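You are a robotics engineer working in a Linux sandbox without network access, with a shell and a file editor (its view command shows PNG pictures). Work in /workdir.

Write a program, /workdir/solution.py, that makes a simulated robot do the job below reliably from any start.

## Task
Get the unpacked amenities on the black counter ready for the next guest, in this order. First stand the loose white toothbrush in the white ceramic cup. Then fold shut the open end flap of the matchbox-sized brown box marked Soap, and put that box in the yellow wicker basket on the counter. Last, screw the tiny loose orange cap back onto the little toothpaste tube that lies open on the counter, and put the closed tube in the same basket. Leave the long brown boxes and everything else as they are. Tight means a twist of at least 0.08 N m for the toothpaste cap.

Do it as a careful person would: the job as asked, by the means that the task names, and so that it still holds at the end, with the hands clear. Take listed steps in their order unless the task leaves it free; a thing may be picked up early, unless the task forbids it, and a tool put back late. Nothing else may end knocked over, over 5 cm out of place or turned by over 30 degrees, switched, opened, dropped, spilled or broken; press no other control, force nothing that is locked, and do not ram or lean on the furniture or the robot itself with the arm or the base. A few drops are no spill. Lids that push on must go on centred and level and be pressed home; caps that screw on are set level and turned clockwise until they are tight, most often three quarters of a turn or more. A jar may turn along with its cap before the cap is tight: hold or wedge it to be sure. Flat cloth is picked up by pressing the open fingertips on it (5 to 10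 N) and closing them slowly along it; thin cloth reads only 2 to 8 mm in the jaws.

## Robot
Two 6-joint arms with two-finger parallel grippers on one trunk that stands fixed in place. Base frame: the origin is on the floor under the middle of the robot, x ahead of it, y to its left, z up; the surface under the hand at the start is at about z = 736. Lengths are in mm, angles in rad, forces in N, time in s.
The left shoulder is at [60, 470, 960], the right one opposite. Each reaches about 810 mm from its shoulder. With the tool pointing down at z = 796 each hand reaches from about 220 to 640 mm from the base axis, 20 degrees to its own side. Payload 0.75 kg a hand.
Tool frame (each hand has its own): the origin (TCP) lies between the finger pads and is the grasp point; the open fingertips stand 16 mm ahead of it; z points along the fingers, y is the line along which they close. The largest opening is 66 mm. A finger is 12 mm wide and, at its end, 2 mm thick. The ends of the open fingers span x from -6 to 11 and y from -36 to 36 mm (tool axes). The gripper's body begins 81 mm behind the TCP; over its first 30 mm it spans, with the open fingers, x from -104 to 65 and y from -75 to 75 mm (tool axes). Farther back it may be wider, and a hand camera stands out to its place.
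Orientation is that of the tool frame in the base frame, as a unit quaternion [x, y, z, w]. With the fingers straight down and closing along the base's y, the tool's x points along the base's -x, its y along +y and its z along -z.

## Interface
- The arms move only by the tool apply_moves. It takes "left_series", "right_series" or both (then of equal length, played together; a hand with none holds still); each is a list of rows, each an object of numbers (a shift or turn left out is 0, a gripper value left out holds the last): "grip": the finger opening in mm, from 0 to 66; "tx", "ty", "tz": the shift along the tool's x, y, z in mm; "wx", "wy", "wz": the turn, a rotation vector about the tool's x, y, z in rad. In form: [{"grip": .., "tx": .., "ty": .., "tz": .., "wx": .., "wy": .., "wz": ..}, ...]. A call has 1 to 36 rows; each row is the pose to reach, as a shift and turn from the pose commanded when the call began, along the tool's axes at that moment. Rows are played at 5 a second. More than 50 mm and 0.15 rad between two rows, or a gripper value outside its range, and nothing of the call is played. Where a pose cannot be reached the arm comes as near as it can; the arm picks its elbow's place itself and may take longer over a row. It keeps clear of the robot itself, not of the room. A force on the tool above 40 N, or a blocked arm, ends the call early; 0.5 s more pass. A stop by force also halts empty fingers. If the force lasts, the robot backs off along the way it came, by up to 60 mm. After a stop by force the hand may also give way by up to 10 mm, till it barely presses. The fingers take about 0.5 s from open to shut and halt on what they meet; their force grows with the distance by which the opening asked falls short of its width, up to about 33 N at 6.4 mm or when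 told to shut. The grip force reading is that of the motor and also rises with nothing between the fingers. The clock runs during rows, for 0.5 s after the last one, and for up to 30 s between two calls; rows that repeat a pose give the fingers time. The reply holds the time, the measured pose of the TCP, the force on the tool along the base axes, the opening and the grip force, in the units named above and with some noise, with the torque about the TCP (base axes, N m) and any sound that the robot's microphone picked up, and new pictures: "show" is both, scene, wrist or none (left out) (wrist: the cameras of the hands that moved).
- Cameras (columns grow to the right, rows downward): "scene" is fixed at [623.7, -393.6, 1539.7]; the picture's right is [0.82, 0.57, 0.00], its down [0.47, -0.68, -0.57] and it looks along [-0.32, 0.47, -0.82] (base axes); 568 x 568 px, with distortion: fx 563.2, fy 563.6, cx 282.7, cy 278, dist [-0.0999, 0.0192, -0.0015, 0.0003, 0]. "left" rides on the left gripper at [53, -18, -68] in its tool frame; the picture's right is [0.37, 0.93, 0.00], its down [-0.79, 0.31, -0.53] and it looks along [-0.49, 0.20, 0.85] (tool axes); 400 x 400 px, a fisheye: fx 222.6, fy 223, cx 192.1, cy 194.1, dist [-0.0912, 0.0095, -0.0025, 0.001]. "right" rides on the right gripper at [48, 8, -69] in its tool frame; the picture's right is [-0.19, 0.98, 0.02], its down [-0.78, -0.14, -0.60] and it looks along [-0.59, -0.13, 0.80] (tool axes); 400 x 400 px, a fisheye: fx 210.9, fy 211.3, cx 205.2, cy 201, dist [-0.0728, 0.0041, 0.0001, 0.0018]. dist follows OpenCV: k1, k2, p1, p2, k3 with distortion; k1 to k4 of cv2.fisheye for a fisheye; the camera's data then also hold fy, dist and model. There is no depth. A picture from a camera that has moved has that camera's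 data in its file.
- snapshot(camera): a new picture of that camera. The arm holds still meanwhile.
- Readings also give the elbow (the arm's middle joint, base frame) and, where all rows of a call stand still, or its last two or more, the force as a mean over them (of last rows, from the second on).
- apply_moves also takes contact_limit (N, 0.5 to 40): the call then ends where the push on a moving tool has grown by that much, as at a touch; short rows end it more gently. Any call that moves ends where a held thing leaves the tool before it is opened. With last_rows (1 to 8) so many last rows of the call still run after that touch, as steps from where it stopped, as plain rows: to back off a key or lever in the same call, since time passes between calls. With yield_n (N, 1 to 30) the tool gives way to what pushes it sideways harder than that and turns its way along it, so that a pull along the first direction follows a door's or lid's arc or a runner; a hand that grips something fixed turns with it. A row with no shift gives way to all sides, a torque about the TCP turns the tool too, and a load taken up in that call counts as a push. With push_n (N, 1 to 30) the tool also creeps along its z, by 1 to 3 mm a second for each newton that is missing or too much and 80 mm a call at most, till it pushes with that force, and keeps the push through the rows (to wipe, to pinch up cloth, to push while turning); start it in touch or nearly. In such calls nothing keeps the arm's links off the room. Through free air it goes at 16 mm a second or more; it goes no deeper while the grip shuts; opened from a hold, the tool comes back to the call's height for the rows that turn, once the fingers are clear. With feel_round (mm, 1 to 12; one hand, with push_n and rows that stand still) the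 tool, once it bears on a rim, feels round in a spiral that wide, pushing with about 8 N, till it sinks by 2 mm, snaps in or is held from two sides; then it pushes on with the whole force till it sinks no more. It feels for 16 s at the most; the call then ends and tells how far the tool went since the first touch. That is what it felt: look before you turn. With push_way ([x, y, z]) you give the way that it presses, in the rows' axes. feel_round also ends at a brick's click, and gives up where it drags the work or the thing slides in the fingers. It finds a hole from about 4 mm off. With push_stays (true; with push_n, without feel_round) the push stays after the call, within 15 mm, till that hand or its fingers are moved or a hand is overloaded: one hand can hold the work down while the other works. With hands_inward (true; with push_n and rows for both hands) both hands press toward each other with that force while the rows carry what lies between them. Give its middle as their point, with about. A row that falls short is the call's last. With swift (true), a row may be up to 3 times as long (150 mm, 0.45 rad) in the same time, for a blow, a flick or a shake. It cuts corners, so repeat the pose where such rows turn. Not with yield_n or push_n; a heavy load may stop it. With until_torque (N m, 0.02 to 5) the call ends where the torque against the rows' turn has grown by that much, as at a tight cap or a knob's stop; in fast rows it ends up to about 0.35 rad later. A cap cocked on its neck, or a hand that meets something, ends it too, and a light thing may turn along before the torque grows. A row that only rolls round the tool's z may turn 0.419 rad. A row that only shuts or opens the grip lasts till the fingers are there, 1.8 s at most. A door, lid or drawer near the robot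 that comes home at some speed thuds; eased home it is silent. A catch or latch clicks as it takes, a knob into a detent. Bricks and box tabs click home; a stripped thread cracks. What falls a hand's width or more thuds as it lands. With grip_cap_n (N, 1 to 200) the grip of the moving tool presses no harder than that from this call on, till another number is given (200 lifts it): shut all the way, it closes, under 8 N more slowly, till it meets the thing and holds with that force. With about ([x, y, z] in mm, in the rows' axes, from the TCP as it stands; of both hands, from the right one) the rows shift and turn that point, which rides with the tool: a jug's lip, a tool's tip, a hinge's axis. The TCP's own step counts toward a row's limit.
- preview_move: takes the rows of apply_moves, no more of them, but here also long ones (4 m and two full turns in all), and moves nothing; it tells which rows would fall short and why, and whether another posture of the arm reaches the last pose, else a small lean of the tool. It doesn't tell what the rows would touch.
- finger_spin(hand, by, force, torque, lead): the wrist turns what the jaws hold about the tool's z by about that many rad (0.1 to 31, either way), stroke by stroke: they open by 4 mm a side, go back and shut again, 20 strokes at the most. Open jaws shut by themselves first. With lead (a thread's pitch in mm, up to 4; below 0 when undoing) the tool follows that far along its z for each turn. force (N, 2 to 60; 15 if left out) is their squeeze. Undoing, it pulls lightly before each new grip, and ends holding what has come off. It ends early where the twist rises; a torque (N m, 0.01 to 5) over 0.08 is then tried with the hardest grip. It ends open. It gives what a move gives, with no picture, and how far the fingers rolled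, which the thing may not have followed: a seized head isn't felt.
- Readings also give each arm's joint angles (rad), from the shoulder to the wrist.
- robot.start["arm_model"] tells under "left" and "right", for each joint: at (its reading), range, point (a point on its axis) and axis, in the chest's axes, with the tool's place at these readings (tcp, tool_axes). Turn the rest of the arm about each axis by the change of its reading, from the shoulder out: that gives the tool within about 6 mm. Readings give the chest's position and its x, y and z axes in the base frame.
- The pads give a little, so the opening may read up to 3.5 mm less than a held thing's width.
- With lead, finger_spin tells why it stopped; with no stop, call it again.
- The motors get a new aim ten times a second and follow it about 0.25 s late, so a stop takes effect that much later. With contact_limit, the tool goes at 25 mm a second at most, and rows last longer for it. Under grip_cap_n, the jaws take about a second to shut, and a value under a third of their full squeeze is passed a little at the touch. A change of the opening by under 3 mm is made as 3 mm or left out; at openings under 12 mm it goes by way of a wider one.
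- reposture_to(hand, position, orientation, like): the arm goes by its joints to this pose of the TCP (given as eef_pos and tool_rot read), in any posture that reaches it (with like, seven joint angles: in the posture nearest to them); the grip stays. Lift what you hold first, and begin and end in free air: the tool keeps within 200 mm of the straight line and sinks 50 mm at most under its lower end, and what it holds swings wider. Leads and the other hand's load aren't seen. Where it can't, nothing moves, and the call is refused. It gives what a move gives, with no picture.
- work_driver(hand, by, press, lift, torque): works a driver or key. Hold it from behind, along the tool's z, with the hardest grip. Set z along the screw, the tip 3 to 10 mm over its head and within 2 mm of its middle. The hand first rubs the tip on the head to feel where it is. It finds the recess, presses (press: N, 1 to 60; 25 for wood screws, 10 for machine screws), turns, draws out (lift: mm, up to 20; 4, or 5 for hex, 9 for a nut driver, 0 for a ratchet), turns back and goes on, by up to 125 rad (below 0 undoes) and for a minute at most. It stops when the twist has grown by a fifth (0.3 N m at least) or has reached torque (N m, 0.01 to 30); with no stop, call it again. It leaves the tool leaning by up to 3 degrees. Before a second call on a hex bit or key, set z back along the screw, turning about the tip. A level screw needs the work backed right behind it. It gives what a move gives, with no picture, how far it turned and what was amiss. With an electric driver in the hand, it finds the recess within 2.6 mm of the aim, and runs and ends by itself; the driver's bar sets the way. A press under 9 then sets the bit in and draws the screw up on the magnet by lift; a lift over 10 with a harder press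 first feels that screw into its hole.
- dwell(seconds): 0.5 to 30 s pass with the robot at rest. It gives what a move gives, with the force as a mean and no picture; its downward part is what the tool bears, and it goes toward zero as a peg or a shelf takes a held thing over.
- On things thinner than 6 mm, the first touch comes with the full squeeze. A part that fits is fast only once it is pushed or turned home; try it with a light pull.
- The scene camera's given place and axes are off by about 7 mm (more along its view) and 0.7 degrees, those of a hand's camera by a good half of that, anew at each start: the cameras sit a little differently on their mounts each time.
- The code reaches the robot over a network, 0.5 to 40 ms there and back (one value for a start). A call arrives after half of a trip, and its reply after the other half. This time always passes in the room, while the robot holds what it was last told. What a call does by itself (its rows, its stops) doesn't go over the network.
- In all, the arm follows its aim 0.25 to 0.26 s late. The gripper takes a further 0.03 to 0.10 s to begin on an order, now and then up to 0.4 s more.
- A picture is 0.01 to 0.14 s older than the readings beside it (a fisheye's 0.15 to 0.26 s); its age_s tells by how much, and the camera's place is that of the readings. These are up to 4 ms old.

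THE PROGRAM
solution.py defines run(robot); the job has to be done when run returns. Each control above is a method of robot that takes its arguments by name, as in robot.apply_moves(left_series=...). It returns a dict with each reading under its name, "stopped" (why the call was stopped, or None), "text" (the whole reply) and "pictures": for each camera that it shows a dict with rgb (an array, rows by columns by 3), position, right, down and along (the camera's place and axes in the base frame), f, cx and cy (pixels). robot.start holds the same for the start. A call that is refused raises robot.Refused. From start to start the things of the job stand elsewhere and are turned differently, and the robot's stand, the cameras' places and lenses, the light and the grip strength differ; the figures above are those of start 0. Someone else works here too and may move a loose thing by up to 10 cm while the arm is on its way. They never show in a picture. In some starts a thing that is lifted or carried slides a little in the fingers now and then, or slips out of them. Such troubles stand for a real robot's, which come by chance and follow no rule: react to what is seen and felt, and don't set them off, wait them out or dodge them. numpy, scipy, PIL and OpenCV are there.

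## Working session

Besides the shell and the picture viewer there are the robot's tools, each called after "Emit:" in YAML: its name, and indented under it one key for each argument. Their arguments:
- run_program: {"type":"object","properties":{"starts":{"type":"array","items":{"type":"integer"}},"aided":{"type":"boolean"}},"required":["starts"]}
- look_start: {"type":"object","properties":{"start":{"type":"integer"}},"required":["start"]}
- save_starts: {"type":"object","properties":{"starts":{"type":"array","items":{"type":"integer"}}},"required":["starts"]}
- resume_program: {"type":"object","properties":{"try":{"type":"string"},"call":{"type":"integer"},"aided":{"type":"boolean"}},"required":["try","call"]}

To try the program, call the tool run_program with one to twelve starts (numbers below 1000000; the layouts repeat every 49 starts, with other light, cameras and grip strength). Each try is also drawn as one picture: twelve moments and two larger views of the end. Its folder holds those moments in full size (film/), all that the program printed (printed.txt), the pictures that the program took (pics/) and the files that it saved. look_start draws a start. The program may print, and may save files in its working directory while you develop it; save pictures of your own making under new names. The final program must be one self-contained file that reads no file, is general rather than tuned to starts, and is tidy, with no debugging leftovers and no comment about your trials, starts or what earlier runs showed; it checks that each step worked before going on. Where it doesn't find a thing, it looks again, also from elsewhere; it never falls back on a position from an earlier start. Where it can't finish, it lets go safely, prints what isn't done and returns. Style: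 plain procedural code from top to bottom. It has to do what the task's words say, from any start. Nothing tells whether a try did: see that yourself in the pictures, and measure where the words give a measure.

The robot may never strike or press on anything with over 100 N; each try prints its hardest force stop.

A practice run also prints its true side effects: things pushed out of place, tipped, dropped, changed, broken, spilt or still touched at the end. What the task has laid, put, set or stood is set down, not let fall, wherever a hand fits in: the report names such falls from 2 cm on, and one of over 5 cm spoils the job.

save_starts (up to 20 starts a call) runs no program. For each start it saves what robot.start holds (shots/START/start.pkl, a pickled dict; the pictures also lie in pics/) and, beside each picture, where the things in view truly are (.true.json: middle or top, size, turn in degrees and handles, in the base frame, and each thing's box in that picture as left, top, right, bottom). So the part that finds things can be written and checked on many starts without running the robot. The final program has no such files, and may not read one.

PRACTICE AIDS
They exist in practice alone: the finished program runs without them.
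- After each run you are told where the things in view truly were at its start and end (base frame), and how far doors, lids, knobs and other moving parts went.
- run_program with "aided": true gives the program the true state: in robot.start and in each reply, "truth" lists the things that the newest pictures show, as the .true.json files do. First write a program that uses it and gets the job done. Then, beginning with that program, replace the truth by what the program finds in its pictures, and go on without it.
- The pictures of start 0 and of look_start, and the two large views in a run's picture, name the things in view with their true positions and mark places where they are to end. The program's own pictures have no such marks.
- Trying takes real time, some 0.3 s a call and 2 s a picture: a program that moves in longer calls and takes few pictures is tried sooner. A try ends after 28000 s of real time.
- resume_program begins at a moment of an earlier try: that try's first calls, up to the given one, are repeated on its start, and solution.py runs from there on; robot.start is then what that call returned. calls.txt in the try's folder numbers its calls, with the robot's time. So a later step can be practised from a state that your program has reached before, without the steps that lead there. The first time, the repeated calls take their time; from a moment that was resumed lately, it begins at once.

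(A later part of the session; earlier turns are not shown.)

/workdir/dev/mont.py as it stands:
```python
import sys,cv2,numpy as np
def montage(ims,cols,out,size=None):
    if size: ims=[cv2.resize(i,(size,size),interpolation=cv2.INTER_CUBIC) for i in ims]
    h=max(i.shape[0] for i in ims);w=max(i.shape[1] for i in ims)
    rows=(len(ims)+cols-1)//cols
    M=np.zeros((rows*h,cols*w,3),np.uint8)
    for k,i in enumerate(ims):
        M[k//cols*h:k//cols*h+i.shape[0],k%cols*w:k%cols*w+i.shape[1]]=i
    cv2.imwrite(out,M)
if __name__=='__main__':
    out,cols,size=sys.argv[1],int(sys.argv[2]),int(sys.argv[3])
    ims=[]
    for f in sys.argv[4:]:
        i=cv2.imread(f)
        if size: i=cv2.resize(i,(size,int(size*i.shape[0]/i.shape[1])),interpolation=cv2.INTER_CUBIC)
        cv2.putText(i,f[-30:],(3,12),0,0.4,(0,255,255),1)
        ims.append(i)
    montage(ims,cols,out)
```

```bash
cd /workdir && cat parts/60_plan.py
```

```text
# ---------------------------------------------------------------- planning

MAP_CELL = 3.0
MAP = np.stack(np.meshgrid(np.arange(0, 900, MAP_CELL), np.arange(-720, 720, MAP_CELL), indexing="ij"), -1)
OPEN = {"brush": 30, "tube": 32, "cap": 26, "box": 66}
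TOO_COSTLY = 25.0


def disc(radius):
    return cv2.getStructuringElement(cv2.MORPH_ELLIPSE, (2 * round(radius / MAP_CELL) + 1,) * 2)


def map_cells(points):
    cells = np.clip(np.rint((points[..., :2] - MAP[0, 0]) / MAP_CELL).astype(int), 0, np.array(MAP.shape[:2]) - 1)
    return cells[..., 0], cells[..., 1]


def map_counter(views):
    """Notes where all views agree on the marble's pattern. Wide patches where they don't may be tall things."""
    patterns = [pattern(view) for view in views]
    total, squares = sum(spots for spots, _ in patterns), sum(spots ** 2 for spots, _ in patterns)
    count = sum(1.0 * (seen > 0) for _, seen in patterns)
    agreement = blur((total ** 2 - squares) / (count ** 2 - count + 1), 6)
    W["bare"] = (sample(agreement, (MAP - GRID[0, 0])[..., ::-1] / CELL) > 0.15).astype(np.uint8)
    unknown = (W["bare"] == 0) & (MAP[..., 0] > 340)
    for name in set(FLOOR) & set(W["pose"]):
        unknown &= np.linalg.norm(MAP - W["pose"][name][:2, 3], axis=2) > FOOTPRINT[name][0] + 40
    W["clutter"] = 190.0 * cv2.dilate(cv2.erode(unknown.astype(np.uint8), disc(21)), disc(42))


def relief(without=None):
    """The heights of what stands on the counter: as they are, and with a margin round them."""
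    heights = np.where(MAP[..., 0] < 185, 105.0, 0.0)
    for name, pose in W["pose"].items():
        own = np.zeros(heights.shape)
        x, y = np.moveaxis((MAP - pose[:2, 3]) @ pose[:2, :2], -1, 0)
        if name == "cup":
            own = np.interp(np.hypot(x, y), (30, 31, 38, 39), (FLOOR[name], 102, 102, 0))
        elif name == "basket":
            own = np.interp(np.hypot(x, y), (80, 96, 110, 111), (FLOOR[name], 52, 52, 0))
            own[(np.abs(np.abs(x) - 97) < 12) & (np.abs(y) < 45)] = 72
        elif name != without and name not in W["held"].values():
            corners = placed(pose, corners_of(name))
            cv2.fillConvexPoly(own, cv2.convexHull(np.column_stack(map_cells(corners)[::-1]).astype(np.int32)),
                               corners[:, 2].max() - W["counter"])
        heights = np.maximum(heights, own)
    return heights, np.maximum(cv2.dilate(heights, disc(15)), W["clutter"])


def hand_points(width):
    """Points on the surface of a hand whose jaws are this wide."""
    points = [block((-2.5 - 0.3 * back, 7.5 + 0.25 * back), np.outer((-1, 1), (width / 2, width / 2 + 3 + 0.4 * back)).ravel(),
                    [TIP - back]) for back in range(0, 78, 7)]
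    points += [block((-25, 20), np.linspace(-76, 76, 9), (-65, -105)), block((43, 64), (-25, 0, 25), (-72, -97))]
    points += [block([x], (-22, 0, 22), [z]) for x, z in ((-62, -105), (-82, -99), (-103, -93), (-120, -124), (-80, -143))]
    return np.concatenate(points + [block((-42, 35), (-40, 0, 40), range(-260, -110, 28))])


def crowding(poses, points, heights):
    """How badly points that ride with the tool get into things, or near them, at each pose."""
    at = np.einsum("nij,pj->npi", poses[:, :3, :3], points) + poses[:, None, :3, 3]
    cells, above = map_cells(at), at[..., 2] - W["counter"]
    margin = np.clip(-0.2 * points[:, 2], 0, 20)
    return (np.maximum(heights[0][cells] + 0.2 * margin - above, 0).max(1)
            + 0.05 * np.maximum(heights[1][cells] + margin - above, 0).max(1))


def stretch(hand, poses):
    """Grows as the arm straightens, where it gets unsteady."""
    reach = np.linalg.norm(poses[:, :3, 3] - 200 * poses[:, :3, 2] - W["arm"][hand]["points"][1], axis=1)
    return (np.maximum(reach - 490, 0) / 40) ** 2 + np.maximum(reach - 585, 0) + (np.maximum(260 - reach, 0) / 40) ** 2


def cramp(hand, pose):
    """Grows as joints near their limits or the wrist straightens, at a pose and above it."""
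    worst = 0.0
    for lift in (0, 80):
        q = angles_for(hand, shifted(pose, EZ * lift))
        if q is None:
            return np.inf
        low, high = W["arm"][hand]["range"].T
        room = np.minimum(q - low, high - q).min()
        worst = max(worst, np.inf if room < 0.04 else 8 * max(0.2 - room, 0) + 40 * max(0.55 - q[4], 0) ** 2)
    return worst


def easiest(hand, poses, costs, points, heights, limit=TOO_COSTLY):
    """The lowest whole cost among tool poses, and that pose's number."""
    poses = np.array(poses)
    turns = np.linalg.norm(poses[:, :3, :3] - tool(hand)[:3, :3], axis=(1, 2))
    costs = costs + stretch(hand, poses) + 0.2 * turns + 2.5 * (1 + poses[:, 2, 2]) ** 2
    near = np.flatnonzero(costs < limit)
    costs[near] += crowding(poses[near], points, heights)
    best = np.inf, None
    for k in np.argsort(costs):
        if costs[k] >= min(limit, best[0]):
            break
        cost = costs[k] + cramp(hand, poses[k])
        if cost < min(limit, best[0]):
            best = cost, k
    return best


def grasp(point, floor, yaw, pitch, across=2.5):
    """The tool pose that has a point between the pads and the fingertips just over a floor."""
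    axes = pointing_down(yaw, pitch)
    ahead = (point[2] - floor - 5 * abs(np.sin(pitch))) / np.cos(pitch)
    return frame(point - axes @ [across, 0, TIP - ahead], axes)


def holds(name):
    """Ways to hold a thing: its pose in the tool's axes, and a cost."""
    pose, floor = resting(name, 0, 0, 0), W["counter"]
    if name == "cap":
        return [(inverse(grasp(placed(pose, middle_of(name)), floor + 1.8, yaw, 0, 1.3)) @ pose, 0.0)
                for yaw in np.radians(range(0, 360, 20))]
    along, gap, yaw, cost = {"brush": (25, 0, 0, 3), "tube": (-23, 0.5, 0, 0.5), "box": (0, 3, np.pi / 2, 0.5)}[name]
    return [(inverse(grasp(placed(pose, EZ * along), floor + gap, yaw + back, pitch)) @ pose, cost * pitch ** 2)
            for back in (0, np.pi) for pitch in np.radians((-39, -32, -25, 0, 20, 35, 45))]


def laid(name, spots, floor, tilts=(0,)):
    """Poses and costs of a thing that is about to be let go just over spots of a floor."""
    poses, costs = [], []
    for tilt, yaw in itertools.product(np.radians(tilts), np.radians(range(0, 360, 15))):
        pose = resting(name, 0, 0, yaw) @ frame(axes=turn((EZ if name == "box" else EY) * tilt))
        pose = shifted(pose, -placed(pose, middle_of(name)))
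        height = W["counter"] + floor - placed(pose, corners_of(name))[:, 2].min()
        poses += [shifted(pose, (x, y, height)) for x, y, _ in spots]
        costs += [cost + 8 * tilt ** 2 for _, _, cost in spots]
    return np.array(poses), np.array(costs)


def in_basket(name):
    x, y = W["pose"]["basket"][:2, 3]
    spots = [(x + a, y + b, np.hypot(a, b) / 100) for a, b in itertools.product(range(-40, 41, 10), repeat=2)
             if np.hypot(a, b) < 43 and (a + b) % 20 == 0]
    return laid(name, spots, FLOOR["basket"] + 4, (-15, 0, 15))


def on_counter(name):
    room = cv2.erode(W["bare"] * (relief(name)[1] == 0), disc(48))
    spots = [(x, y, np.hypot(x - 340, y) / 100 + 5 * (room[map_cells(np.array([x, y]))] == 0))
             for x, y in itertools.product(range(310, 420, 25), range(-125, 150, 25))]
    return laid(name, sorted(spots, key=lambda spot: spot[2])[:25], 1.5)


def in_cup(name):
    poses = []
    for way, spin in itertools.product(np.radians(range(0, 360, 45)), np.radians(range(0, 360, 10))):
        axes = turn(np.cross(EZ, heading(way)) * 0.17) @ turn(EZ * spin)
        tail = W["pose"]["cup"][:3, 3] - 16 * heading(way) + EZ * (FLOOR["cup"] + 4)
        poses.append(frame(tail - axes[:, 2] * BODY[name][0, 0, 2], axes))
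    return np.array(poses), np.zeros(len(poses))


def loaded_hand(name, hold):
    return np.concatenate([hand_points(OPEN[name]), placed(hold, corners_of(name)[::2])])


def plan_release(hand, name, hold, places, limit=TOO_COSTLY):
    """The cost and the tool pose of the best among places for a held thing."""
    poses = places[0] @ inverse(hold)
    points = hand_points(OPEN[name]) if name == "brush" else loaded_hand(name, hold)
    cost, k = easiest(hand, poses, places[1], points, relief(name), limit)
    return cost, None if k is None else poses[k]


def plan_grasp(name, places=None, hands=HANDS, ways=None):
    """The cost, the hand and the hold with which a thing is best taken and, if places are given, put in one of them."""
    heights, points = relief(name), hand_points(OPEN[name])
    options = [(easiest(hand, [W["pose"][name] @ inverse(hold)], cost, points, heights)[0], hand, hold)
               for hand in hands for hold, cost in ways or holds(name)]
    best = TOO_COSTLY, None, None
    for cost, hand, hold in sorted(options, key=lambda option: option[0]):
        if places and cost < best[0]:
            cost += plan_release(hand, name, hold, places, best[0] - cost)[0]
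        if cost < best[0]:
            best = cost, hand, hold
    return best
```

```bash
cd /workdir && cat parts/70_handle.py
```

```text
# ------------------------------------------------------------ looking round

# Stops of the right hand, which the left one mirrors: x, y, height, yaw, pitch and lean.
TOUR = ((380, 140, 130, -80, 0, 0), (440, 210, 220, -25, 0, 10), (330, 150, 190, 0, 0, -15), (480, 150, 260, 10, 35, 0),
        (430, 150, 140, 35, 0, 0), (340, 260, 130, 70, 0, 20), (380, 150, 120, 130, 0, 0), (400, 180, 180, 175, -20, 0))
PARK = (290, 250, 260, 30, 25, 0)
SURVEYS = (((420, 250, 240, 60, 20, 0), (340, 130, 230, 0, 20, 0), PARK),
           ((480, 340, 260, 40, 15, 0), (490, 140, 250, 20, 30, 0), (320, 140, 230, 120, 0, 0), PARK))


def stop_pose(hand, x, y, height, yaw, pitch, lean):
    side = SIDE[hand]
    return frame((x, side * y, W["counter"] + height), pointing_down(*np.radians([-side * yaw, pitch, -side * lean])))


def high_route(hand, goal):
    """A swing to a pose, with the shoulder raised midway by as much as it takes to clear what stands there."""
    route, name = np.array(swing_route(hand, goal)), W["held"][hand]
    points, heights = loaded_hand(name, W["hold"][hand]) if name else hand_points(66), relief()
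    options = []
    for rise in np.arange(0, 0.5, 0.07):
        way = np.linspace(angles(hand), route[-1], len(route) + int(40 * rise) + 1)
        way[:, 1] -= rise * np.sin(np.linspace(0, np.pi, len(way)))
        poses = np.array([shifted(true_pose(hand, q), -20 * EZ) for q in way])
        options.append((crowding(poses, points, heights).max() + 3 * rise, list(way[1:])))
        if options[-1][0] <= 3 * rise:
            break
    return min(options, key=lambda option: option[0])[1]


def travel(goals, grips=None, **options):
    check(follow({hand: high_route(hand, goal) for hand, goal in goals.items()}, grips, **options))


def tour(stops):
    """Takes both hands through stops and returns their pictures, with the scene's at the end."""
    views = []
    for stop in stops:
        travel({hand: stop_pose(hand, *stop) for hand in HANDS}, {hand: 66 for hand in HANDS if not W["held"][hand]},
               show="both" if stop is PARK else "wrist")
        views += last_views()
    return views


def find_again(name, views):
    """Looks for a thing round the place where it was last seen."""
    pose = W["pose"].get(name)
    if pose is None:
        return False
    floor, reach = placed(pose, corners_of(name))[:, 2].min() - W["counter"], 140 + FOOTPRINT[name][0]
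    return find(name, views, pose[:3, 3] - reach, pose[:3, 3] + reach, FLOOR["basket"] * (floor > 6))


def lies_in_basket(name, views):
    middle = W["pose"]["basket"][:3, 3]
    return (find(name, views, middle - 110, middle + 110, FLOOR["basket"])
            and length((placed(W["pose"][name], middle_of(name)) - middle)[:2]) < 85)


def look_until(seen, words):
    """Looks from where the cameras are, then from other places, until a test on the pictures holds."""
    if not (seen(glance()) or any(seen(tour(stops)) for stops in SURVEYS)):
        raise Trouble("cannot see " + words)


def locate(name):
    look_until(lambda views: find_again(name, views) or find(name, views), "the " + name)


# ------------------------------------------------------- taking and putting

SQUEEZE = {"brush": 200, "tube": 200, "cap": 20, "box": 6}
HELD_WIDTH = {"brush": (2, 14), "tube": (5, 20), "cap": (5, 14), "box": (42, 58)}


def holder(name):
    return next((hand for hand in HANDS if W["held"][hand] == name), None)


def confirm_hold(hand):
    name = W["held"][hand]
    if not HELD_WIDTH[name][0] < opening(hand) < HELD_WIDTH[name][1]:
        raise Trouble("the %s is not in the %s hand" % (name, hand))


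def apart(a, b):
    """How far two poses are from each other, with a turn counted at 40 mm from its axis."""
    return length(a[:3, 3] - b[:3, 3]) + 40 * length(turn_of(a[:3, :3].T @ b[:3, :3]))


def hover_over(name, plan):
    """Brings the open hand over a thing, again if that has moved meanwhile. Returns the hand and the hold."""
    for _ in range(4):
        _, hand, hold = plan()
        if hand is None:
            raise Trouble("no hand can get at the " + name)
        planned, other = W["pose"][name], OTHER[hand]
        if not W["held"][other] and apart(tool(other), stop_pose(other, *PARK)) > 30:
            travel({other: stop_pose(other, *PARK)})
        travel({hand: shifted(planned @ inverse(hold), EZ * 70)}, {hand: 66})
        locate(name)
        if apart(planned, W["pose"][name]) < 12 and tool(hand)[2, 3] < planned[2, 3] + 120:
            return hand, hold
    raise Trouble("the %s does not stay in its place" % name)


def come_down(hand, name, hold, heights):
    """Lowers the hand to a thing in steps, and aims anew from pictures while it is well above it."""
    for height in heights:
        slide(hand, shifted(W["pose"][name] @ inverse(hold), EZ * height), step=4 + height / 5,
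              grip=OPEN[name] if height < 30 else None, show="wrist" if height > 15 else "none")
        if height > 15 and not refine(name, W["pose"][name], last_views(), (3, 1.5, 1)):
            print("No close fit of the", name)


def lift(hand, name, hold):
    W["held"][hand], W["hold"][hand] = name, frame((inverse(tool(hand)) @ W["pose"][name])[:3, 3] * (1, 0, 1), hold[:3, :3])
    confirm_hold(hand)
    slide(hand, shifted(tool(hand), EZ * 60))
    confirm_hold(hand)


def take(name, plan):
    hand, hold = hover_over(name, plan)
    come_down(hand, name, hold, (40, 20, 9, 3, 0))
    set_grip(hand, 0, SQUEEZE[name])
    lift(hand, name, hold)


def measure_brush(hand, views):
    """Finds how far the brush has slid and swung in the fingers."""


def put(name, places, holder_name=None):
    """Sets a held thing down in the best of its places, after a last look at the cup or basket that takes it."""
    hand = holder(name)
    for _ in range(4):
        _, goal = plan_release(hand, name, W["hold"][hand], places(name))
        if goal is None:
            raise Trouble("the %s hand cannot set the %s down" % (hand, name))
        up = (goal @ W["hold"][hand])[:3, 2] * 120 if places is in_cup else EZ * 75
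        travel({hand: shifted(goal, up)})
        confirm_hold(hand)
        if not holder_name:
            break
        planned, hold = W["pose"][holder_name], W["hold"][hand]
        locate(holder_name)
        if name == "brush":
            measure_brush(hand, last_views())
        if length((W["pose"][holder_name] - planned)[:3, 3]) < 4 and apart(hold, W["hold"][hand]) < 3 \
                and apart(tool(hand), shifted(goal, up)) < 30:
            break
    slide(hand, shifted(goal, unit(up) * 12), step=10)
    slide(hand, goal, step=4)
    confirm_hold(hand)
    set_grip(hand, OPEN[name])
    W["held"][hand], W["pose"][name] = None, goal @ W["hold"][hand]
    back = goal @ frame(-70 * EZ) if places is in_cup else goal
    slide(hand, back, shifted(back, EZ * 70))


def carry(name, places, holder_name=None):
    if not holder(name):
        take(name, lambda: plan_grasp(name, places(name)))
    put(name, places, holder_name)


def lay_ready(name, hand, hold):
    """Lays a thing on the counter where a hand can take it with a given hold."""
    poses, costs = on_counter(name)
    heights, points = relief(name), hand_points(OPEN[name])
    costs = np.array([easiest(hand, [pose @ inverse(hold)], cost, points, heights, 12)[0] for pose, cost in zip(poses, costs)])
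    carry(name, lambda _: (poses, costs))


def stow(name, places, holder_name):
    """Puts a thing in the cup or basket, by way of the counter and another hold where that is much easier."""
    hand, targets = holder(name), places(name)
    direct = (plan_release(hand, name, W["hold"][hand], targets) if hand else plan_grasp(name, targets))[0]
    if direct > 8:
        cost, hand, hold = min(((cost + plan_release(hand, name, hold, targets)[0], hand, hold)
                                for hand in HANDS for hold, cost in holds(name)), key=lambda option: option[0])
        if cost + 4 < min(direct, TOO_COSTLY):
            lay_ready(name, hand, hold)
    carry(name, places, holder_name)
    travel({hand: stop_pose(hand, *PARK) for hand in HANDS}, {hand: 66 for hand in HANDS})


def fold_flap():
    """Wipes the flap down with one finger, while the other stays just over the box so that it cannot tip."""
    width = 46
    hand, hold = hover_over("box", lambda: plan_grasp("box"))
    come_down(hand, "box", hold, (50, 38))
    poses = []
    for out, above, guard in ((0.5, 20, 13), (2, 12, 4), (5.5, 6, 2), (8, 1, 1.5), (7, -5, 1.5), (3.5, -10, 1.5)):
        wiper = frame((-8 - above, 0, 25.5 + out), turn(EY * np.arcsin((guard - above) / width)))
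        poses.append(W["pose"]["box"] @ wiper @ frame((-5, 0, -width / 2)) @ inverse(hold))
    for pose in poses:
        slide(hand, pose, step=3, grip=width, rest=3)
    away = shifted(poses[-1], W["pose"]["box"][:3, 2] * 5)
    slide(hand, shifted(away, EZ * 3), shifted(away, EZ * 50), step=6)
    W["folded"] = True


def latch_flap():
    """Squeezes the box end to end until the flap clicks home, and lifts it."""
    def plan():
        whole = plan_grasp("box", in_basket("box"))
        return whole if whole[0] < 10 else plan_grasp("box")

    hand, hold = hover_over("box", plan)
    come_down(hand, "box", hold, (40, 22, 9, 3, 0))
    W["heard"] = ""
    for force in (5, 9, 14, 20):
        set_grip(hand, 0, force)
        if "click" in W["heard"]:
            set_grip(hand, 0, SQUEEZE["box"])
            W["shut"] = True
            return lift(hand, "box", hold)
    raise Trouble("the flap did not click shut")
```

```bash
cd /workdir && cat parts/80_screw.py parts/85_job.py exp/e20.py exp/e21.py dev/hook.py
```

```text
# --------------------------------------------------------- closing the tube

ROLL_LIMIT = 2.85


def rolled(pose, angle):
    return pose @ frame(axes=turn(EZ * angle))


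def neck():
    """The pose of the held tube's neck, in the right hand's reckoning."""
    return shifted(tool("left") @ W["hold"]["left"], -W["between"])


def cap_on_neck():
    """Where the cap's mouth is, in the neck's axes."""
    return (inverse(neck()) @ tool("right") @ W["hold"]["right"])[:3, 3]


def facing(tube, gap, roll=None):
    """The right hand's pose with the cap's mouth a gap before the neck: at a roll angle, or with its camera on top."""
    pose = tube @ frame(EZ * gap, np.diag([-1.0, 1.0, -1.0]))
    q = angles_for("right", pose @ frame(-EZ * TIP))
    if roll is not None and q is not None:
        pose = rolled(pose, roll - q[5])
    return pose @ frame(-W["hold"]["right"][:3, 3])


def meeting_place():
    """A pose for the tube, neck raised toward the right hand, at which both hands have room."""
    poses = np.array([frame((x, y, W["counter"] + height), turn(EZ * yaw) @ turn(EY * tilt)) for x, y, height, yaw, tilt in
                      itertools.product((350, 320, 290), (25, 0), (120, 150, 180), np.radians((-90, -80)), np.radians((55, 62)))])
    heights, points = relief(), hand_points(OPEN["cap"])
    rights = poses @ frame(EZ * 20, np.diag([-1.0, 1.0, -1.0]))
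    costs = (np.max([crowding(rolled(rights, roll), points, heights) for roll in np.arange(0, 6.2, 0.4)], 0)
             + stretch("right", rights) + [cramp("right", pose) for pose in rights] + (poses[:, 2, 3] - W["counter"]) / 100)
    _, goal = plan_release("left", "tube", W["hold"]["left"], (poses, costs))
    if goal is None:
        raise Trouble("the hands have no room to meet")
    return goal @ W["hold"]["left"]


def measure_pair(views, spread, reaches):
    """Fits how the tube and the cap sit in the fingers, and the offset between the two hands' reckonings."""
    def holds_by(x):
        return {"left": W["hold"]["left"] @ nudged(frame(-23 * EZ), np.append(x[:5], 0)) @ frame(23 * EZ),
                "right": nudged(W["hold"]["right"], np.array([*x[5:8], 0, x[8], 0]))}

    def sight(view, hand):
        name, across = W["held"][hand], (hand == "right") - (view["camera"] == "right")
        return dict(view, clear=view["framed"]), SIGNAL[name](view), lambda x: placed(
            shifted(view["hands"][hand][0] @ holds_by(x)[hand], (W["between"] + x[9:]) * across), body_of(name))

    spread = spread * np.array([1, 0.5, 2, 2, 4, 2, 0.3, 2, 2, 2, 2, 2])
    x, support = fit_outlines([sight(view, hand) for view in views for hand in HANDS], np.zeros(12), spread, reaches)
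    print('  fit', x.round(1), np.round(support[-4:], 2))
    W["hold"], W["between"] = holds_by(x), W["between"] + x[9:]
    return x, support


def take_tube():
    """The left hand takes the tube with its neck toward the hand's camera."""
    def plan():
        return plan_grasp("tube", None, ["left"], ways)

    ways = [(hold, cost) for hold, cost in holds("tube") if hold[0, 2] > 0 and hold[2, 2] > 0.3]
    if plan()[0] > 5:
        lay_ready("tube", "left", ways[-1][0])
    take("tube", plan)


def roll_to(angle):
    start = W["aim"]["right"]
    by = angle - angles("right")[5]
    check(play({"right": [rolled(start, part) for part in np.linspace(0, by, int(abs(by) / 0.25) + 2)[1:]]}))


def bring_together():
    """Brings the cap before the neck and measures both at several turns of the wrist."""
    W["between"], views, place = np.zeros(3), [], meeting_place()
    travel({"right": facing(place, 60)})
    slide("left", place @ inverse(W["hold"]["left"]))
    on_top = angles("right")[5]
    for gap, roll in ((25, on_top), (12, on_top), (9, on_top - 1.6), (7, max(on_top - 3.3, -ROLL_LIMIT))):
        roll_to(roll)
        slide("right", facing(neck(), gap, roll), step=5)
        views += glance("wrist")
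        measure_pair(views, *((3, (8, 5, 3, 2, 1)) if gap > 20 else (1, (3, 2, 1))))
    return views


def advance(shift, angle=0.0):
    """Shifts the right hand's aim in the neck's axes while it turns round the cap's axis."""
    start, pivot = W["aim"]["right"], frame(W["hold"]["right"][:3, 3])
    parts = np.linspace(0, 1, int(max(angle / 0.14, length(shift))) + 2)[1:]
    path = [shifted(rolled(start @ pivot, angle * part) @ inverse(pivot), neck()[:3, :3] @ shift * part) for part in parts]
    check(play({"right": path + path[-1:] * 2}))


def line_up(gap, aside, within):
    """Moves the cap up to the neck, again and again, until the readings show it on the neck's axis."""
    roll = angles("right")[5]
    for trial in range(25):
        for more in (3, 0):
            slide("right", facing(neck() @ frame(aside), gap + more, roll), step=2, rest=3)
        off = cap_on_neck() - aside - EZ * gap
        if length(off * (1, 1, 0.5)) < within * (1 + trial / 20):
            break
    print('  lined up', trial, off.round(1))
    return off


def seat_cap(views):
    """Slips the cap over the neck. Where it rests on the rim instead, it is tried a little to each side."""
    for trial in range(10):
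        aside = 0.35 * np.sqrt(max(trial - 1, 0)) * heading(2.4 * trial)
        advance(-line_up(1.8, aside, 0.6) - EZ * 4.3)
        rep('pushed')
        if cap_on_neck()[2] < -1:
            measure_pair(glance("wrist"), 0.3, (2, 1))
            rep('seen')
            if cap_on_neck()[2] < -1 and length(cap_on_neck()[:2]) < 2:
                return
        slide("right", facing(neck(), 6, angles("right")[5]), step=3, free=False)
        views = views[-6:] + glance("wrist")
        measure_pair(views, 1, (3, 2, 1))
    raise Trouble("the cap does not go on the neck")


def twist():
    """The right wrist's torque about its axis, as a mean of several readings."""
    readings = []
    for _ in range(4):
        readings.append(tool("right")[:3, 2] @ W["reply"]["right_wrist_torque"])
        note(W["robot"].dwell(seconds=0.5))
    print('   T', np.array(readings))
    return np.mean(readings)


def stroke(rest):
    """Turns the cap as far as the wrist goes, easing off where that pushes the tube aside. Tells whether it is tight."""
    while angles("right")[5] < ROLL_LIMIT - 0.1:
        angle = min(0.97, ROLL_LIMIT - angles("right")[5])
        pushed = (inverse(rest) @ neck())[:3, 3]
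        advance(-0.7 * pushed - EZ * 0.4 * angle, angle)
        rep('turn %s' % pushed.round(1))
        if twist() > 0.17:
            return True
    return False


def regrip():
    depth = cap_on_neck()[2]
    set_grip("right", OPEN["cap"])
    roll_to(-ROLL_LIMIT)
    W["hold"]["right"] = frame((1.5, 0, TIP + 1.8), W["hold"]["right"][:3, :3])
    line_up(depth, np.zeros(3), 1.0)


# ------------------------------------------------------------------ the job

def begin(robot):
    start = robot.start
    W.clear()
    W.update(robot=robot, counter=736.0, heard="", scale=1.0, pose={}, hold={}, held=dict.fromkeys(HANDS), clutter=0.0,
             folded=False, shut=False, arm={hand: read_arm(start, hand) for hand in HANDS},
             aim={hand: read_pose(start, hand) for hand in HANDS},
             sag={hand: np.array([0, -0.008, 0, 0, 0, 0]) for hand in HANDS},
             errors={"left": 0 * ARM_SPREAD, "right": 0 * ARM_SPREAD, "scene": 0 * SCENE_SPREAD})
    note(start)


def get_bearings():
    views = last_views() + tour(TOUR)
    survey = tour(SURVEYS[0])
    print("calibration", calibrate(views + survey), len(W["views"]))
    for view in survey:
        view["pose"] = camera_pose(view)
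    for name in BODY:
        find(name, survey)
    map_counter(W["views"])


def rep(k):
    r = W['reply']; n = neck()[:3, 2]
    a, b = truth('toothpaste tube'), truth('toothpaste cap')
    say(k, cap_on_neck().round(1), 'q7 %.2f' % angles('right')[5], 'F %.1f' % (n @ r['right_wrist_force']), 'T %.2f' % (n @ r['right_wrist_torque']), r['left_opening'], r['right_opening'], a and b and 'd=%.1f tilt %d %d' % (length(np.subtract(a['centre'], b['centre'])) - a['size'][2] / 2 - b['size'][2] / 2, a['tilt'], b['tilt']))
def run(robot):
    begin(robot); get_bearings(); keep('cal'); W['between'] = np.zeros(3)
    stow('brush', in_cup, 'cup'); W['B'] = glance()
    fold_flap(); latch_flap()
    stow('box', in_basket, 'basket'); say(lies_in_basket('box', glance()), W['debug']); keep('box')
    take_tube()
    travel({'left': shifted(meeting_place() @ inverse(W['hold']['left']), EY * 140)})
    take('cap', lambda: plan_grasp('cap', None, ['right']))
    N = meeting_place(); print(N[:3, 3], N[:3, 2])
    travel({'right': facing(N, 60)})
    slide('left', N @ inverse(W['hold']['left']))
    keep('held')
    W['X'] = X = {}; V = []
    for k, (gap, roll) in enumerate(((25, None), (16, -1.9), (11, -0.3), (7, None))):
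        slide('right', facing(neck(), gap, angles('right')[5]), step=5)
        roll_to(angles_for('right', facing(neck(), gap, roll))[5])
        V += glance('wrist'); X['l%d' % k], X['r%d' % k] = V[-2:]
        measure_pair(V, 2 if k == 0 else 1, (6, 4, 2, 1) if k == 0 else (2, 1)); rep(gap)
    keep('near')
    for gap in (4, 1.5):
        slide('right', facing(neck(), gap), step=3); rep(gap)
    slide('right', facing(neck(), -5), step=2, free=False); X['in'], X['inr'] = glance('wrist'); rep('in')
    roll_to(-ROLL_LIMIT); X['back'], = glance('wrist', ['left']); rep('back')
    roll_to(ROLL_LIMIT); X['fwd'], = glance('wrist', ['left']); rep('fwd')
def run(robot):
    resume(robot, '028*/W_box.pkl')
    take_tube()
    travel({'left': shifted(meeting_place() @ inverse(W['hold']['left']), EY * 140)})
    take('cap', lambda: plan_grasp('cap', None, ['right']))
    views = bring_together(); rest = neck(); print(W['hold']['right'][:3, 3])
    seat_cap(views); keep('seated')
    for k in range(3):
        if stroke(rest): break
        measure_pair(glance("wrist"), 0.5, (2, 1)); rep('seen')
        regrip(); rest = neck(); set_grip('right', 0, 200); rep('shut')
    measure_pair(glance("wrist"), 0.5, (2, 1)); rep('seen'); say(tc())
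# ---- development only
import pickle, time, traceback
np.set_printoptions(suppress=True, linewidth=200, precision=2)
LOG = []
class Spy:
    def __init__(s, robot):
        s.r = robot; s.start = robot.start; s.Refused = robot.Refused; s.n = 0
        LOG.append(('start', {}, robot.start))
    def __getattr__(s, name):
        def call(**kw):
            r = getattr(s.r, name)(**kw); s.n += 1
            LOG.append((name, kw, r))
            extra = {k: v for k, v in r.items() if not k.startswith(('left_', 'right_', 'chest')) and k not in ('text', 'time_s', 'truth', 'pictures', 'stops so far') and 'joints allow' not in k and v}
            if extra: print('  [%d]' % s.n, extra)
            return r
        return call
def say(*a):
    print('[%d t=%.0f]' % (W['robot'].n, W['reply'].get('time_s', -1)), *a)
def state(h):
    r = W['reply']
    return '%s p=%s F=%s T=%s op=%s/%s' % (h, tool(h)[:3, 3] - EZ * W['counter'], r[h + '_wrist_force'], r[h + '_wrist_torque'], r[h + '_opening'], r[h + '_grasp_force'])
def truth(name, r=None):
    for t in (r or W['reply']).get('truth', []):
        if t['name'] == name and 'centre' in t and ('flap' not in name or t['centre'][0] < 640 or t['now'] > 1): return t
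def keep(name):
    pickle.dump({k: v for k, v in W.items() if k != 'robot'}, open('W_%s.pkl' % name, 'wb'))
    say('KEEP', name)
def restore(robot, path):
    W.clear(); W.update(pickle.load(open(path, 'rb'))); W['robot'] = robot; note(robot.start)
_run = run
def run(robot):
    try:
        _run(Spy(robot))
    except Exception:
        print(traceback.format_exc())
    finally:
        pickle.dump(LOG, open('log.pkl', 'wb'))
        keep('end')
        print('\n' * 2600)
def tc():
    a, b = truth('toothpaste tube'), truth('toothpaste cap')
    if a and b: return 'tube %s %s/%s cap %s %s/%s d=%.1f' % (a['centre'], a['yaw'], a['tilt'], b['centre'], b['yaw'], b['tilt'], length(np.subtract(a['centre'], b['centre'])))
def rep(k):
    r = W['reply']; n = neck()[:3, 2]
    say(k, cap_on_neck().round(1), 'q7 %.2f' % angles('right')[5], 'F %.0f' % (n @ r['right_wrist_force']), r['right_opening'])
def resume(robot, pattern):
    import glob
    for f in sorted(glob.glob('/workdir/runs/' + pattern)):
        r = pickle.load(open(f, 'rb'))['reply']
        if abs(r['time_s'] - robot.start['time_s']) < 0.2 and length(np.subtract(r['right_eef_pos'], robot.start['right_eef_pos'])) < 1.5:
            return restore(robot, f)
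    raise Exception('no state')
```

```bash
cd /workdir && ls runs dev exp && cat dev/o.sh dev/p.py dev/t5.py dev/lib.py
```

```text
dev:
an1.py
an2.py
an3.py
an4.py
an5.py
an6.py
base0.py
cam.py
hook.py
kin.py
lib.py
mont.py
n.py
o.sh
p.py
reg.py
summ.py
t1.py
t2.py
t3.py
t4.py
t5.py
x.py

exp:
e1.py
e10.py
e11.py
e12.py
e13.py
e14.py
e15.py
e16.py
e17.py
e18.py
e19.py
e2.py
e20.py
e21.py
e22.py
e3.py
e4.py
e5.py
e6.py
e7.py
e8.py
e9.py
m.py

runs:
002_start0
003_start0
004_start0
004_start1
004_start2
005_start0
005_start5
006_start2
007_start0
008_start0
009_start0
010_start0
011_start0
012_start0
013_start0
014_start0
015_start0
016_start0
017_start0
018_start0
019_start0
020_start0
021_start0
022_start0
023_start1
023_start11
023_start14
023_start18
023_start3
023_start6
024_start1
024_start11
025_start1
026_start1
027_start11
028_start14
028_start3
028_start4
028_start6
029_start14
030_start14
#!/bin/bash
cd /workdir; n=${1:-$(ls runs | tail -1 | cut -c1-3)}
for d in runs/${n}*; do echo "== $d"; grep -av '^$' $d/printed.txt | grep -av KEEP | grep -av '^    ' | grep -av '^Traceback' | sed 's/File ".*solution.py", //' | cut -c1-${2:-220}; done
# usage: p.py run first last [cams] [size] [half]: montage of the program's pictures
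exec(open('/workdir/dev/lib.py').read())
run=sys.argv[1];L=load(run);a,b=int(sys.argv[2]),int(sys.argv[3])
cams=sys.argv[4] if len(sys.argv)>4 else 'lr';size=int(sys.argv[5]) if len(sys.argv)>5 else 200;half=float(sys.argv[6]) if len(sys.argv)>6 else 130
ims=[]
for i,(_,k,r) in enumerate(L):
    if a<=i<=b:
        for c in r['pictures']:
            if c[0] in cams:
                v=make_view(r,c)
                im=crop(v,[310,330],230,size/460,.7) if c=='scene' else crop(v,placed(v['hands'][c][0],[0,0,20]) if half<200 else [200,200],half,size/2/half,.7)
                cv2.putText(im,'%d%s'%(i,c[0]),(3,12),0,.45,(0,255,255));ims.append(im)
montage(ims,min(len(ims),1000//size),'/tmp/a.png')
# t5.py run first last : overlays of pair pictures with final holds
exec(open('/workdir/dev/lib.py').read())
ims=[];L=load(sys.argv[1])
for i in range(int(sys.argv[2]),min(len(L),int(sys.argv[3])+1)):
    for c in L[i][2]['pictures']:
        if c=='scene':continue
        v=make_view(L[i][2],c);v=dict(v,clear=v['framed'])
        B=[placed(shifted(v['hands'][h][0]@W['hold'][h],W['between']*((h=='right')-(v['camera']=='right'))),body_of(n)) for h,n in (('left','tube'),('right','cap'))]
        if c=='left' and length(B[0][0,0]-B[1][0,0])>100: continue
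        im=overlay(v,B,B[1][0].mean(0),50,1.66);cv2.putText(im,'%d%s'%(i,c[0]),(3,12),0,.45,(0,255,255));ims.append(im)
montage(ims[:24],6,'/tmp/a.png')
import glob,pickle,sys,time,json,os
for f in sorted(glob.glob('/workdir/parts/*.py')): exec(compile(open(f).read(),f,'exec'))
sys.path.insert(0,'/workdir/dev')
from mont import montage
np.set_printoptions(suppress=True,linewidth=200,precision=2)
def offline(start):
    W.clear();W['arm']={h:read_arm(start,h) for h in HANDS};W['errors']={'left':np.zeros(len(ARM_SPREAD)),'right':np.zeros(len(ARM_SPREAD)),'scene':np.zeros(6)};W['counter']=736.;W['reply']=start
def truth(r,name):
    for t in r['truth']:
        if t['name']==name and 'centre' in t: return t
def aims(L):
    A={h:read_pose(L[0][2],h) for h in HANDS};out=[]
    for n,k,r in L:
        for h in HANDS:
            if h+'_series' in k and n=='apply_moves':
                w=k[h+'_series'][-1];v=[w.get(a,0) for a in ROW_KEYS];A[h]=read_pose(r,h) if r['stopped'] else A[h]@frame(v[:3],turn(v[3:]))
        out.append(dict(A))
    return out
def load(run,name='end'):
    W.clear();W.update(pickle.load(open(f'/workdir/runs/{run}/W_{name}.pkl','rb')))
    return pickle.load(open(f'/workdir/runs/{run}/log.pkl','rb'))
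def crop(v,c,half,scale,gamma=1,pts=(),lines=()):
    """zoomed crop round 3D point c; pts/lines are 3D"""
    u=pixels(v,np.array(c,float)) if len(c)==3 else np.array(c,float);n=int(2*half*scale)
    M=np.array([[scale,0,n/2-scale*u[0]],[0,scale,n/2-scale*u[1]]])
    im=cv2.warpAffine(v['picture']['rgb'][...,::-1].copy(),M,(n,n),flags=cv2.INTER_CUBIC)
    im=(255*(im/255.)**gamma).astype(np.uint8)
    f=lambda P:np.round((pixels(v,np.array(P,float))-u)*scale+n/2).astype(np.int32)
    for p in (f(pts) if len(pts) else ()):cv2.circle(im,tuple(map(int,p)),1,(0,0,255),-1)
    for l in lines:cv2.polylines(im,[f(l)],False,(0,255,0),1)
    return im
def allviews(L,n=None):
    return [dict(make_view(r,c),i=i) for i,(_,_,r) in enumerate(L[:n]) for c in r['pictures'] if 'time_s' in r]
def show(t): return (255*np.clip(t[...,::-1]/6,0,1)**.7).astype(np.uint8)
def jac(h,q):
    P=forward(h,q);return np.array([np.r_[(forward(h,q+s)[:3,3]-P[:3,3])/1000,turn_of(forward(h,q+s)[:3,:3]@P[:3,:3].T)]*1e5 for s in np.eye(6)*1e-5]).T
def taus(r,h):
    return jac(h,read_angles(r,h)).T@np.r_[r.get(h+'_mean force',r[h+'_wrist_force']),r[h+'_wrist_torque']]
def overlay(v,bodies,c,half,scale,gamma=.7):
    pts=[outline(v,b)[0]@b.reshape(-1,3) for b in bodies]
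    return crop(v,c,half,scale,gamma,pts=np.concatenate(pts))
COL=[(255,0,0),(0,160,0),(0,0,255),(200,0,200),(0,170,220),(180,180,0),(0,0,0),(120,120,120)]
def plot(Y,w=1000,h=260,lo=None,hi=None):
    Y=np.array(Y,float);lo=Y.min() if lo is None else lo;hi=Y.max() if hi is None else hi;im=np.full((h,w,3),255,np.uint8)
    cv2.line(im,(0,int((hi)/(hi-lo)*(h-1))),(w,int((hi)/(hi-lo)*(h-1))),(220,220,220))
    for k,y in enumerate(Y.T):cv2.polylines(im,[np.c_[np.linspace(0,w-1,len(y)),(hi-y)/(hi-lo)*(h-1)].astype(np.int32)],False,COL[k%8],1,cv2.LINE_AA)
    cv2.putText(im,'%.2f..%.2f'%(lo,hi),(3,12),0,.4,(0,0,0));return im
```

```bash
cd /workdir && grep -l "feel_round\|push_n" exp/*.py; grep -h "feel_round\|push_n" exp/*.py; cat exp/e22.py; dev/o.sh 028 160 | head -120
```

```text
def run(robot):
    resume(robot, '029*/W_end.pkl')
    def p(k):
        r = W['reply']; A = W['aim']['right']; R = read_pose(r, 'right')
        print(k, cap_on_neck().round(1), ((backward('right', A) - angles('right')) * 1000).round(0), (turn_of(R[:3, :3].T @ A[:3, :3]) * 1000).round(0), r['right_wrist_torque'])
    slide('right', facing(neck(), 45, angles('right')[5]))
    slide('right', facing(neck(), 25, angles('right')[5]), step=4); p('start')
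    for k in range(3): note(robot.dwell(seconds=0.5)); p('dwell')
    for k in range(3): play({'right': [W['aim']['right']]}); p('still')
    n = neck()[:3, 2]
    for k in range(6): play({'right': [shifted(W['aim']['right'], -n * 0.01)]}); p('tiny')
    for k in range(8): play({'right': [shifted(W['aim']['right'], -n * 1)]}); p('one')
    for k in range(6): play({'right': [shifted(W['aim']['right'], -n * 1)] * 6}); p('six')
    print(W['reply']['right_joint angles'])
== runs/028_start14
calibration 0.4048271350944638 26
  [50] {'heard': 'click'}
[60 t=157] True [0.76 0.4  0.53]
[350.    25.   861.82] [ 0.   -0.88  0.47]
  fit [ 0.9 -0.5  0.3  1.6  0.6  0.1  0.2  0.9  1.6 -1.6 -0.7  0.1] [0.83 0.79 0.87 0.93]
[86 t=214] 25 [-0.2  0.9 24.3] q7 0.90 F 8.8 T -0.08 12.3 11.0 d=24.1 tilt 62 62
  fit [ 0.  -0.1  0.   0.3  0.1  0.1 -0.  -0.1  0.7  0.4  0.1 -0.4] [0.82 0.81 0.58 0.42]
[89 t=220] 16 [-1.2 -0.1 16.4] q7 -1.88 F 2.3 T -0.12 12.3 11.0 d=16.5 tilt 62 63
  fit [ 0.1 -0.   0.1  0.1  0.5 -0.1  0.   0.1  0.1 -0.1 -0.7 -0.4] [0.75 0.76 0.55 0.55]
[92 t=225] 11 [ 1.1  0.4 10.9] q7 -0.31 F 9.3 T -0.05 12.3 11.0 d=10.7 tilt 62 63
  fit [-0.4  0.1 -0.1 -0.2 -1.  -0.6  0.   0.8 -0.6 -0.   0.4  0.5] [0.8  0.77 0.55 0.83]
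[95 t=229] 7 [-0.7 -2.5  5.5] q7 0.80 F 9.3 T 0.17 12.3 10.9 d=4.5 tilt 62 63
[96 t=231] 4 [ 0.6 -0.6  3.8] q7 0.85 F 10.4 T -0.03 12.3 10.9 d=2.6 tilt 62 62
[97 t=232] 1.5 [-1.1 -1.2  1.5] q7 0.86 F 9.4 T -0.01 12.3 10.9 d=1.4 tilt 62 62
[99 t=235] in [-2.2 -0.9  0.8] q7 0.85 F 16.7 T 0.09 12.3 10.9 d=0.1 tilt 63 60
[101 t=239] back [-4.7 -5.4  0.7] q7 -2.85 F 10.3 T 0.09 12.3 10.9 d=0.9 tilt 63 62
[104 t=246] fwd [-5.2  0.6  0.9] q7 2.83 F 10.6 T 0.11 12.3 10.9 d=0.7 tilt 63 63
== runs/028_start3
calibration 0.44782347847885823 26
No close fit of the brush
  [52] {'heard': 'click'}
[62 t=160] True [0.66 0.42]
[350.    25.   849.51] [ 0.   -0.88  0.47]
  fit [ 1.4 -0.1  0.3  1.   1.  -0.5  0.1  1.9  0.6 -1.2 -0.2  1.6] [0.9  0.87 0.87 0.9 ]
[103 t=250] 25 [-2.5  0.6 22.9] q7 0.88 F 10.4 T -0.01 10.9 9.9 d=22.8 tilt 62 62
  fit [ 0.3 -0.   0.   0.  -0.4  0.4 -0.  -0.7  1.7  0.   0.1 -1. ] [0.92 0.94 0.35 0.34]
[106 t=255] 16 [-0.5 -0.5 15.5] q7 -1.91 F 1.3 T 0.08 10.9 9.9 d=16.0 tilt 62 63
  fit [ 0.3 -0.   0.1  0.2  0.7  0.1  0.  -0.6  1.3 -0.2 -0.  -0.8] [0.93 0.85 0.96 0.52]
[109 t=260] 11 [ 1.2  2.3 10.5] q7 -0.32 F 7.4 T 0.11 10.9 9.9 d=10.8 tilt 62 63
  fit [ 0.2 -0.  -0.  -0.  -0.3  0.1 -0.   0.   0.3 -0.  -0.1 -0.1] [0.9  0.86 0.69 0.71]
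[112 t=264] 7 [ 0.1 -2.8  5.4] q7 0.79 F 9.1 T 0.06 10.9 9.9 d=4.9 tilt 62 63
[113 t=266] 4 [-0.4 -0.7  3.1] q7 0.80 F 11.5 T -0.03 10.9 9.9 d=2.6 tilt 62 63
[114 t=268] 1.5 [-0.2  1.4  2. ] q7 0.80 F 11.9 T 0.06 10.9 9.9 d=1.8 tilt 62 63
[116 t=271] in [-0.8  1.7  0.5] q7 0.81 F 14.9 T 0.10 10.9 9.9 d=0.4 tilt 63 63
[118 t=275] back [-7.1 -4.8  0.7] q7 -2.86 F 10.3 T 0.02 10.9 9.9 d=0.7 tilt 63 63
[121 t=282] fwd [-5.4  0.3  0.6] q7 2.86 F 9.6 T -0.00 10.9 9.9 d=1.0 tilt 63 63
== runs/028_start4
calibration 0.37339721937058834 26
No close fit of the brush
  [50] {'heard': 'click'}
[75 t=192] True [0.78 0.49]
[350.    25.   848.23] [ 0.   -0.88  0.47]
  fit [ 1.5 -0.3 -2.7  1.6  0.4 -0.6 -0.   1.7  1.  -0.7 -1.1  1.4] [0.82 0.55 0.94 0.91]
[101 t=249] 25 [-1.   2.9 26.9] q7 0.78 F 9.3 T -0.02 11.2 10.0 d=27.5 tilt 62 63
  fit [-0.2  0.1 -0.1 -0.1 -0.7  0.6  0.2 -0.9  0.4  0.1  0.9 -1.1] [0.8  0.71 0.43 0.31]
[104 t=255] 16 [ 0.2  0.8 15.1] q7 -1.90 F 5.8 T 0.03 11.2 10.0 d=14.5 tilt 62 62
  fit [ 0.2 -0.2 -0.   0.3 -0.1  0.2  0.1 -0.3  0.8 -0.1  0.1 -0.1] [0.7  0.65 0.85 0.86]
[107 t=259] 11 [-1.5  1.7 10.2] q7 -0.31 F 7.8 T 0.04 11.2 10.0 d=9.6 tilt 62 63
  fit [ 0.   0.   0.   0.   0.1 -0.1 -0.   0.4  0.5 -0.  -0.2  0.1] [0.72 0.78 0.68 0.89]
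[110 t=263] 7 [ 0.3 -0.1  6.5] q7 0.73 F 9.7 T 0.14 11.2 10.0 d=6.5 tilt 62 63
[111 t=265] 4 [ 0.7 -1.3  4. ] q7 0.72 F 10.2 T -0.08 11.2 10.0 d=3.8 tilt 62 63
[112 t=267] 1.5 [-0.1 -0.1  2.4] q7 0.74 F 11.5 T 0.13 11.2 10.0 d=2.0 tilt 62 63
[114 t=270] in [ 0.3  0.3 -2.1] q7 0.73 F 16.7 T 0.11 11.2 10.0 d=-2.9 tilt 62 63
  [115] {'stopped': 'stopped in row 15 (right hand): the held thing left the tool; the commanded pose is now the measured one', 'stopped in row 15 (right hand)'
  line 1362, in run
  line 1328, in run
  line 1275, in roll_to
  line 479, in check
<run_path>.Trouble: stopped in row 15 (right hand): the held thing left the tool; the commanded pose is now the measured one
== runs/028_start6
calibration 0.4010105429147009 26
  [50] {'heard': 'click'}
[61 t=164] True [0.93 0.54]
[350.   25.  863.9] [ 0.   -0.88  0.47]
  fit [ 1.   0.1  0.2  0.7  1.  -0.1  0.1  1.9  3.  -0.9 -0.1  1. ] [0.84 0.93 0.96 0.92]
[101 t=255] 25 [-5.7  1.1 23.2] q7 0.91 F 9.1 T 0.08 11.2 9.9 d=24.4 tilt 63 63
  fit [-0.3  0.  -0.1 -0.1 -1.2 -0.4  0.  -0.   0.1  0.1  0.3  0.5] [0.84 0.81 0.35 0.4 ]
[104 t=260] 16 [ 0.2 -0.4 14.6] q7 -1.89 F 5.5 T 0.09 11.2 9.9 d=15.1 tilt 62 64
  fit [ 0.2  0.   0.1  0.1  0.7  0.4  0.  -0.5  0.7 -0.1 -0.3 -1. ] [0.83 0.75 0.94 0.58]
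[107 t=265] 11 [ 0.4 -0.3 10.8] q7 -0.30 F 8.3 T 0.10 11.2 9.9 d=11.1 tilt 62 62
  fit [ 0.2 -0.  -0.   0.   0.  -0.1  0.  -0.2 -0.9 -0.  -0.  -0.3] [0.83 0.71 0.75 0.92]
[110 t=269] 7 [-1.6 -0.   6.4] q7 0.87 F 8.7 T -0.03 11.2 9.9 d=6.7 tilt 62 63
[111 t=271] 4 [-0.3 -0.   3.9] q7 0.88 F 12.2 T 0.12 11.2 9.9 d=3.5 tilt 62 63
[112 t=273] 1.5 [ 0.1 -0.5  1.7] q7 0.88 F 13.3 T 0.09 11.2 9.9 d=1.2 tilt 62 63
[114 t=276] in [ 0.7 -0.1 -1.6] q7 0.88 F 16.5 T 0.08 11.2 9.9 d=-1.5 tilt 63 63
[116 t=280] back [ 0.3 -0.4 -3.5] q7 -2.84 F 8.7 T 0.01 11.2 9.9 d=-2.4 tilt 63 63
[119 t=286] fwd [ 0.1 -0.5 -5.2] q7 2.84 F 7.6 T 0.15 11.2 9.9 d=-3.7 tilt 63 63
```

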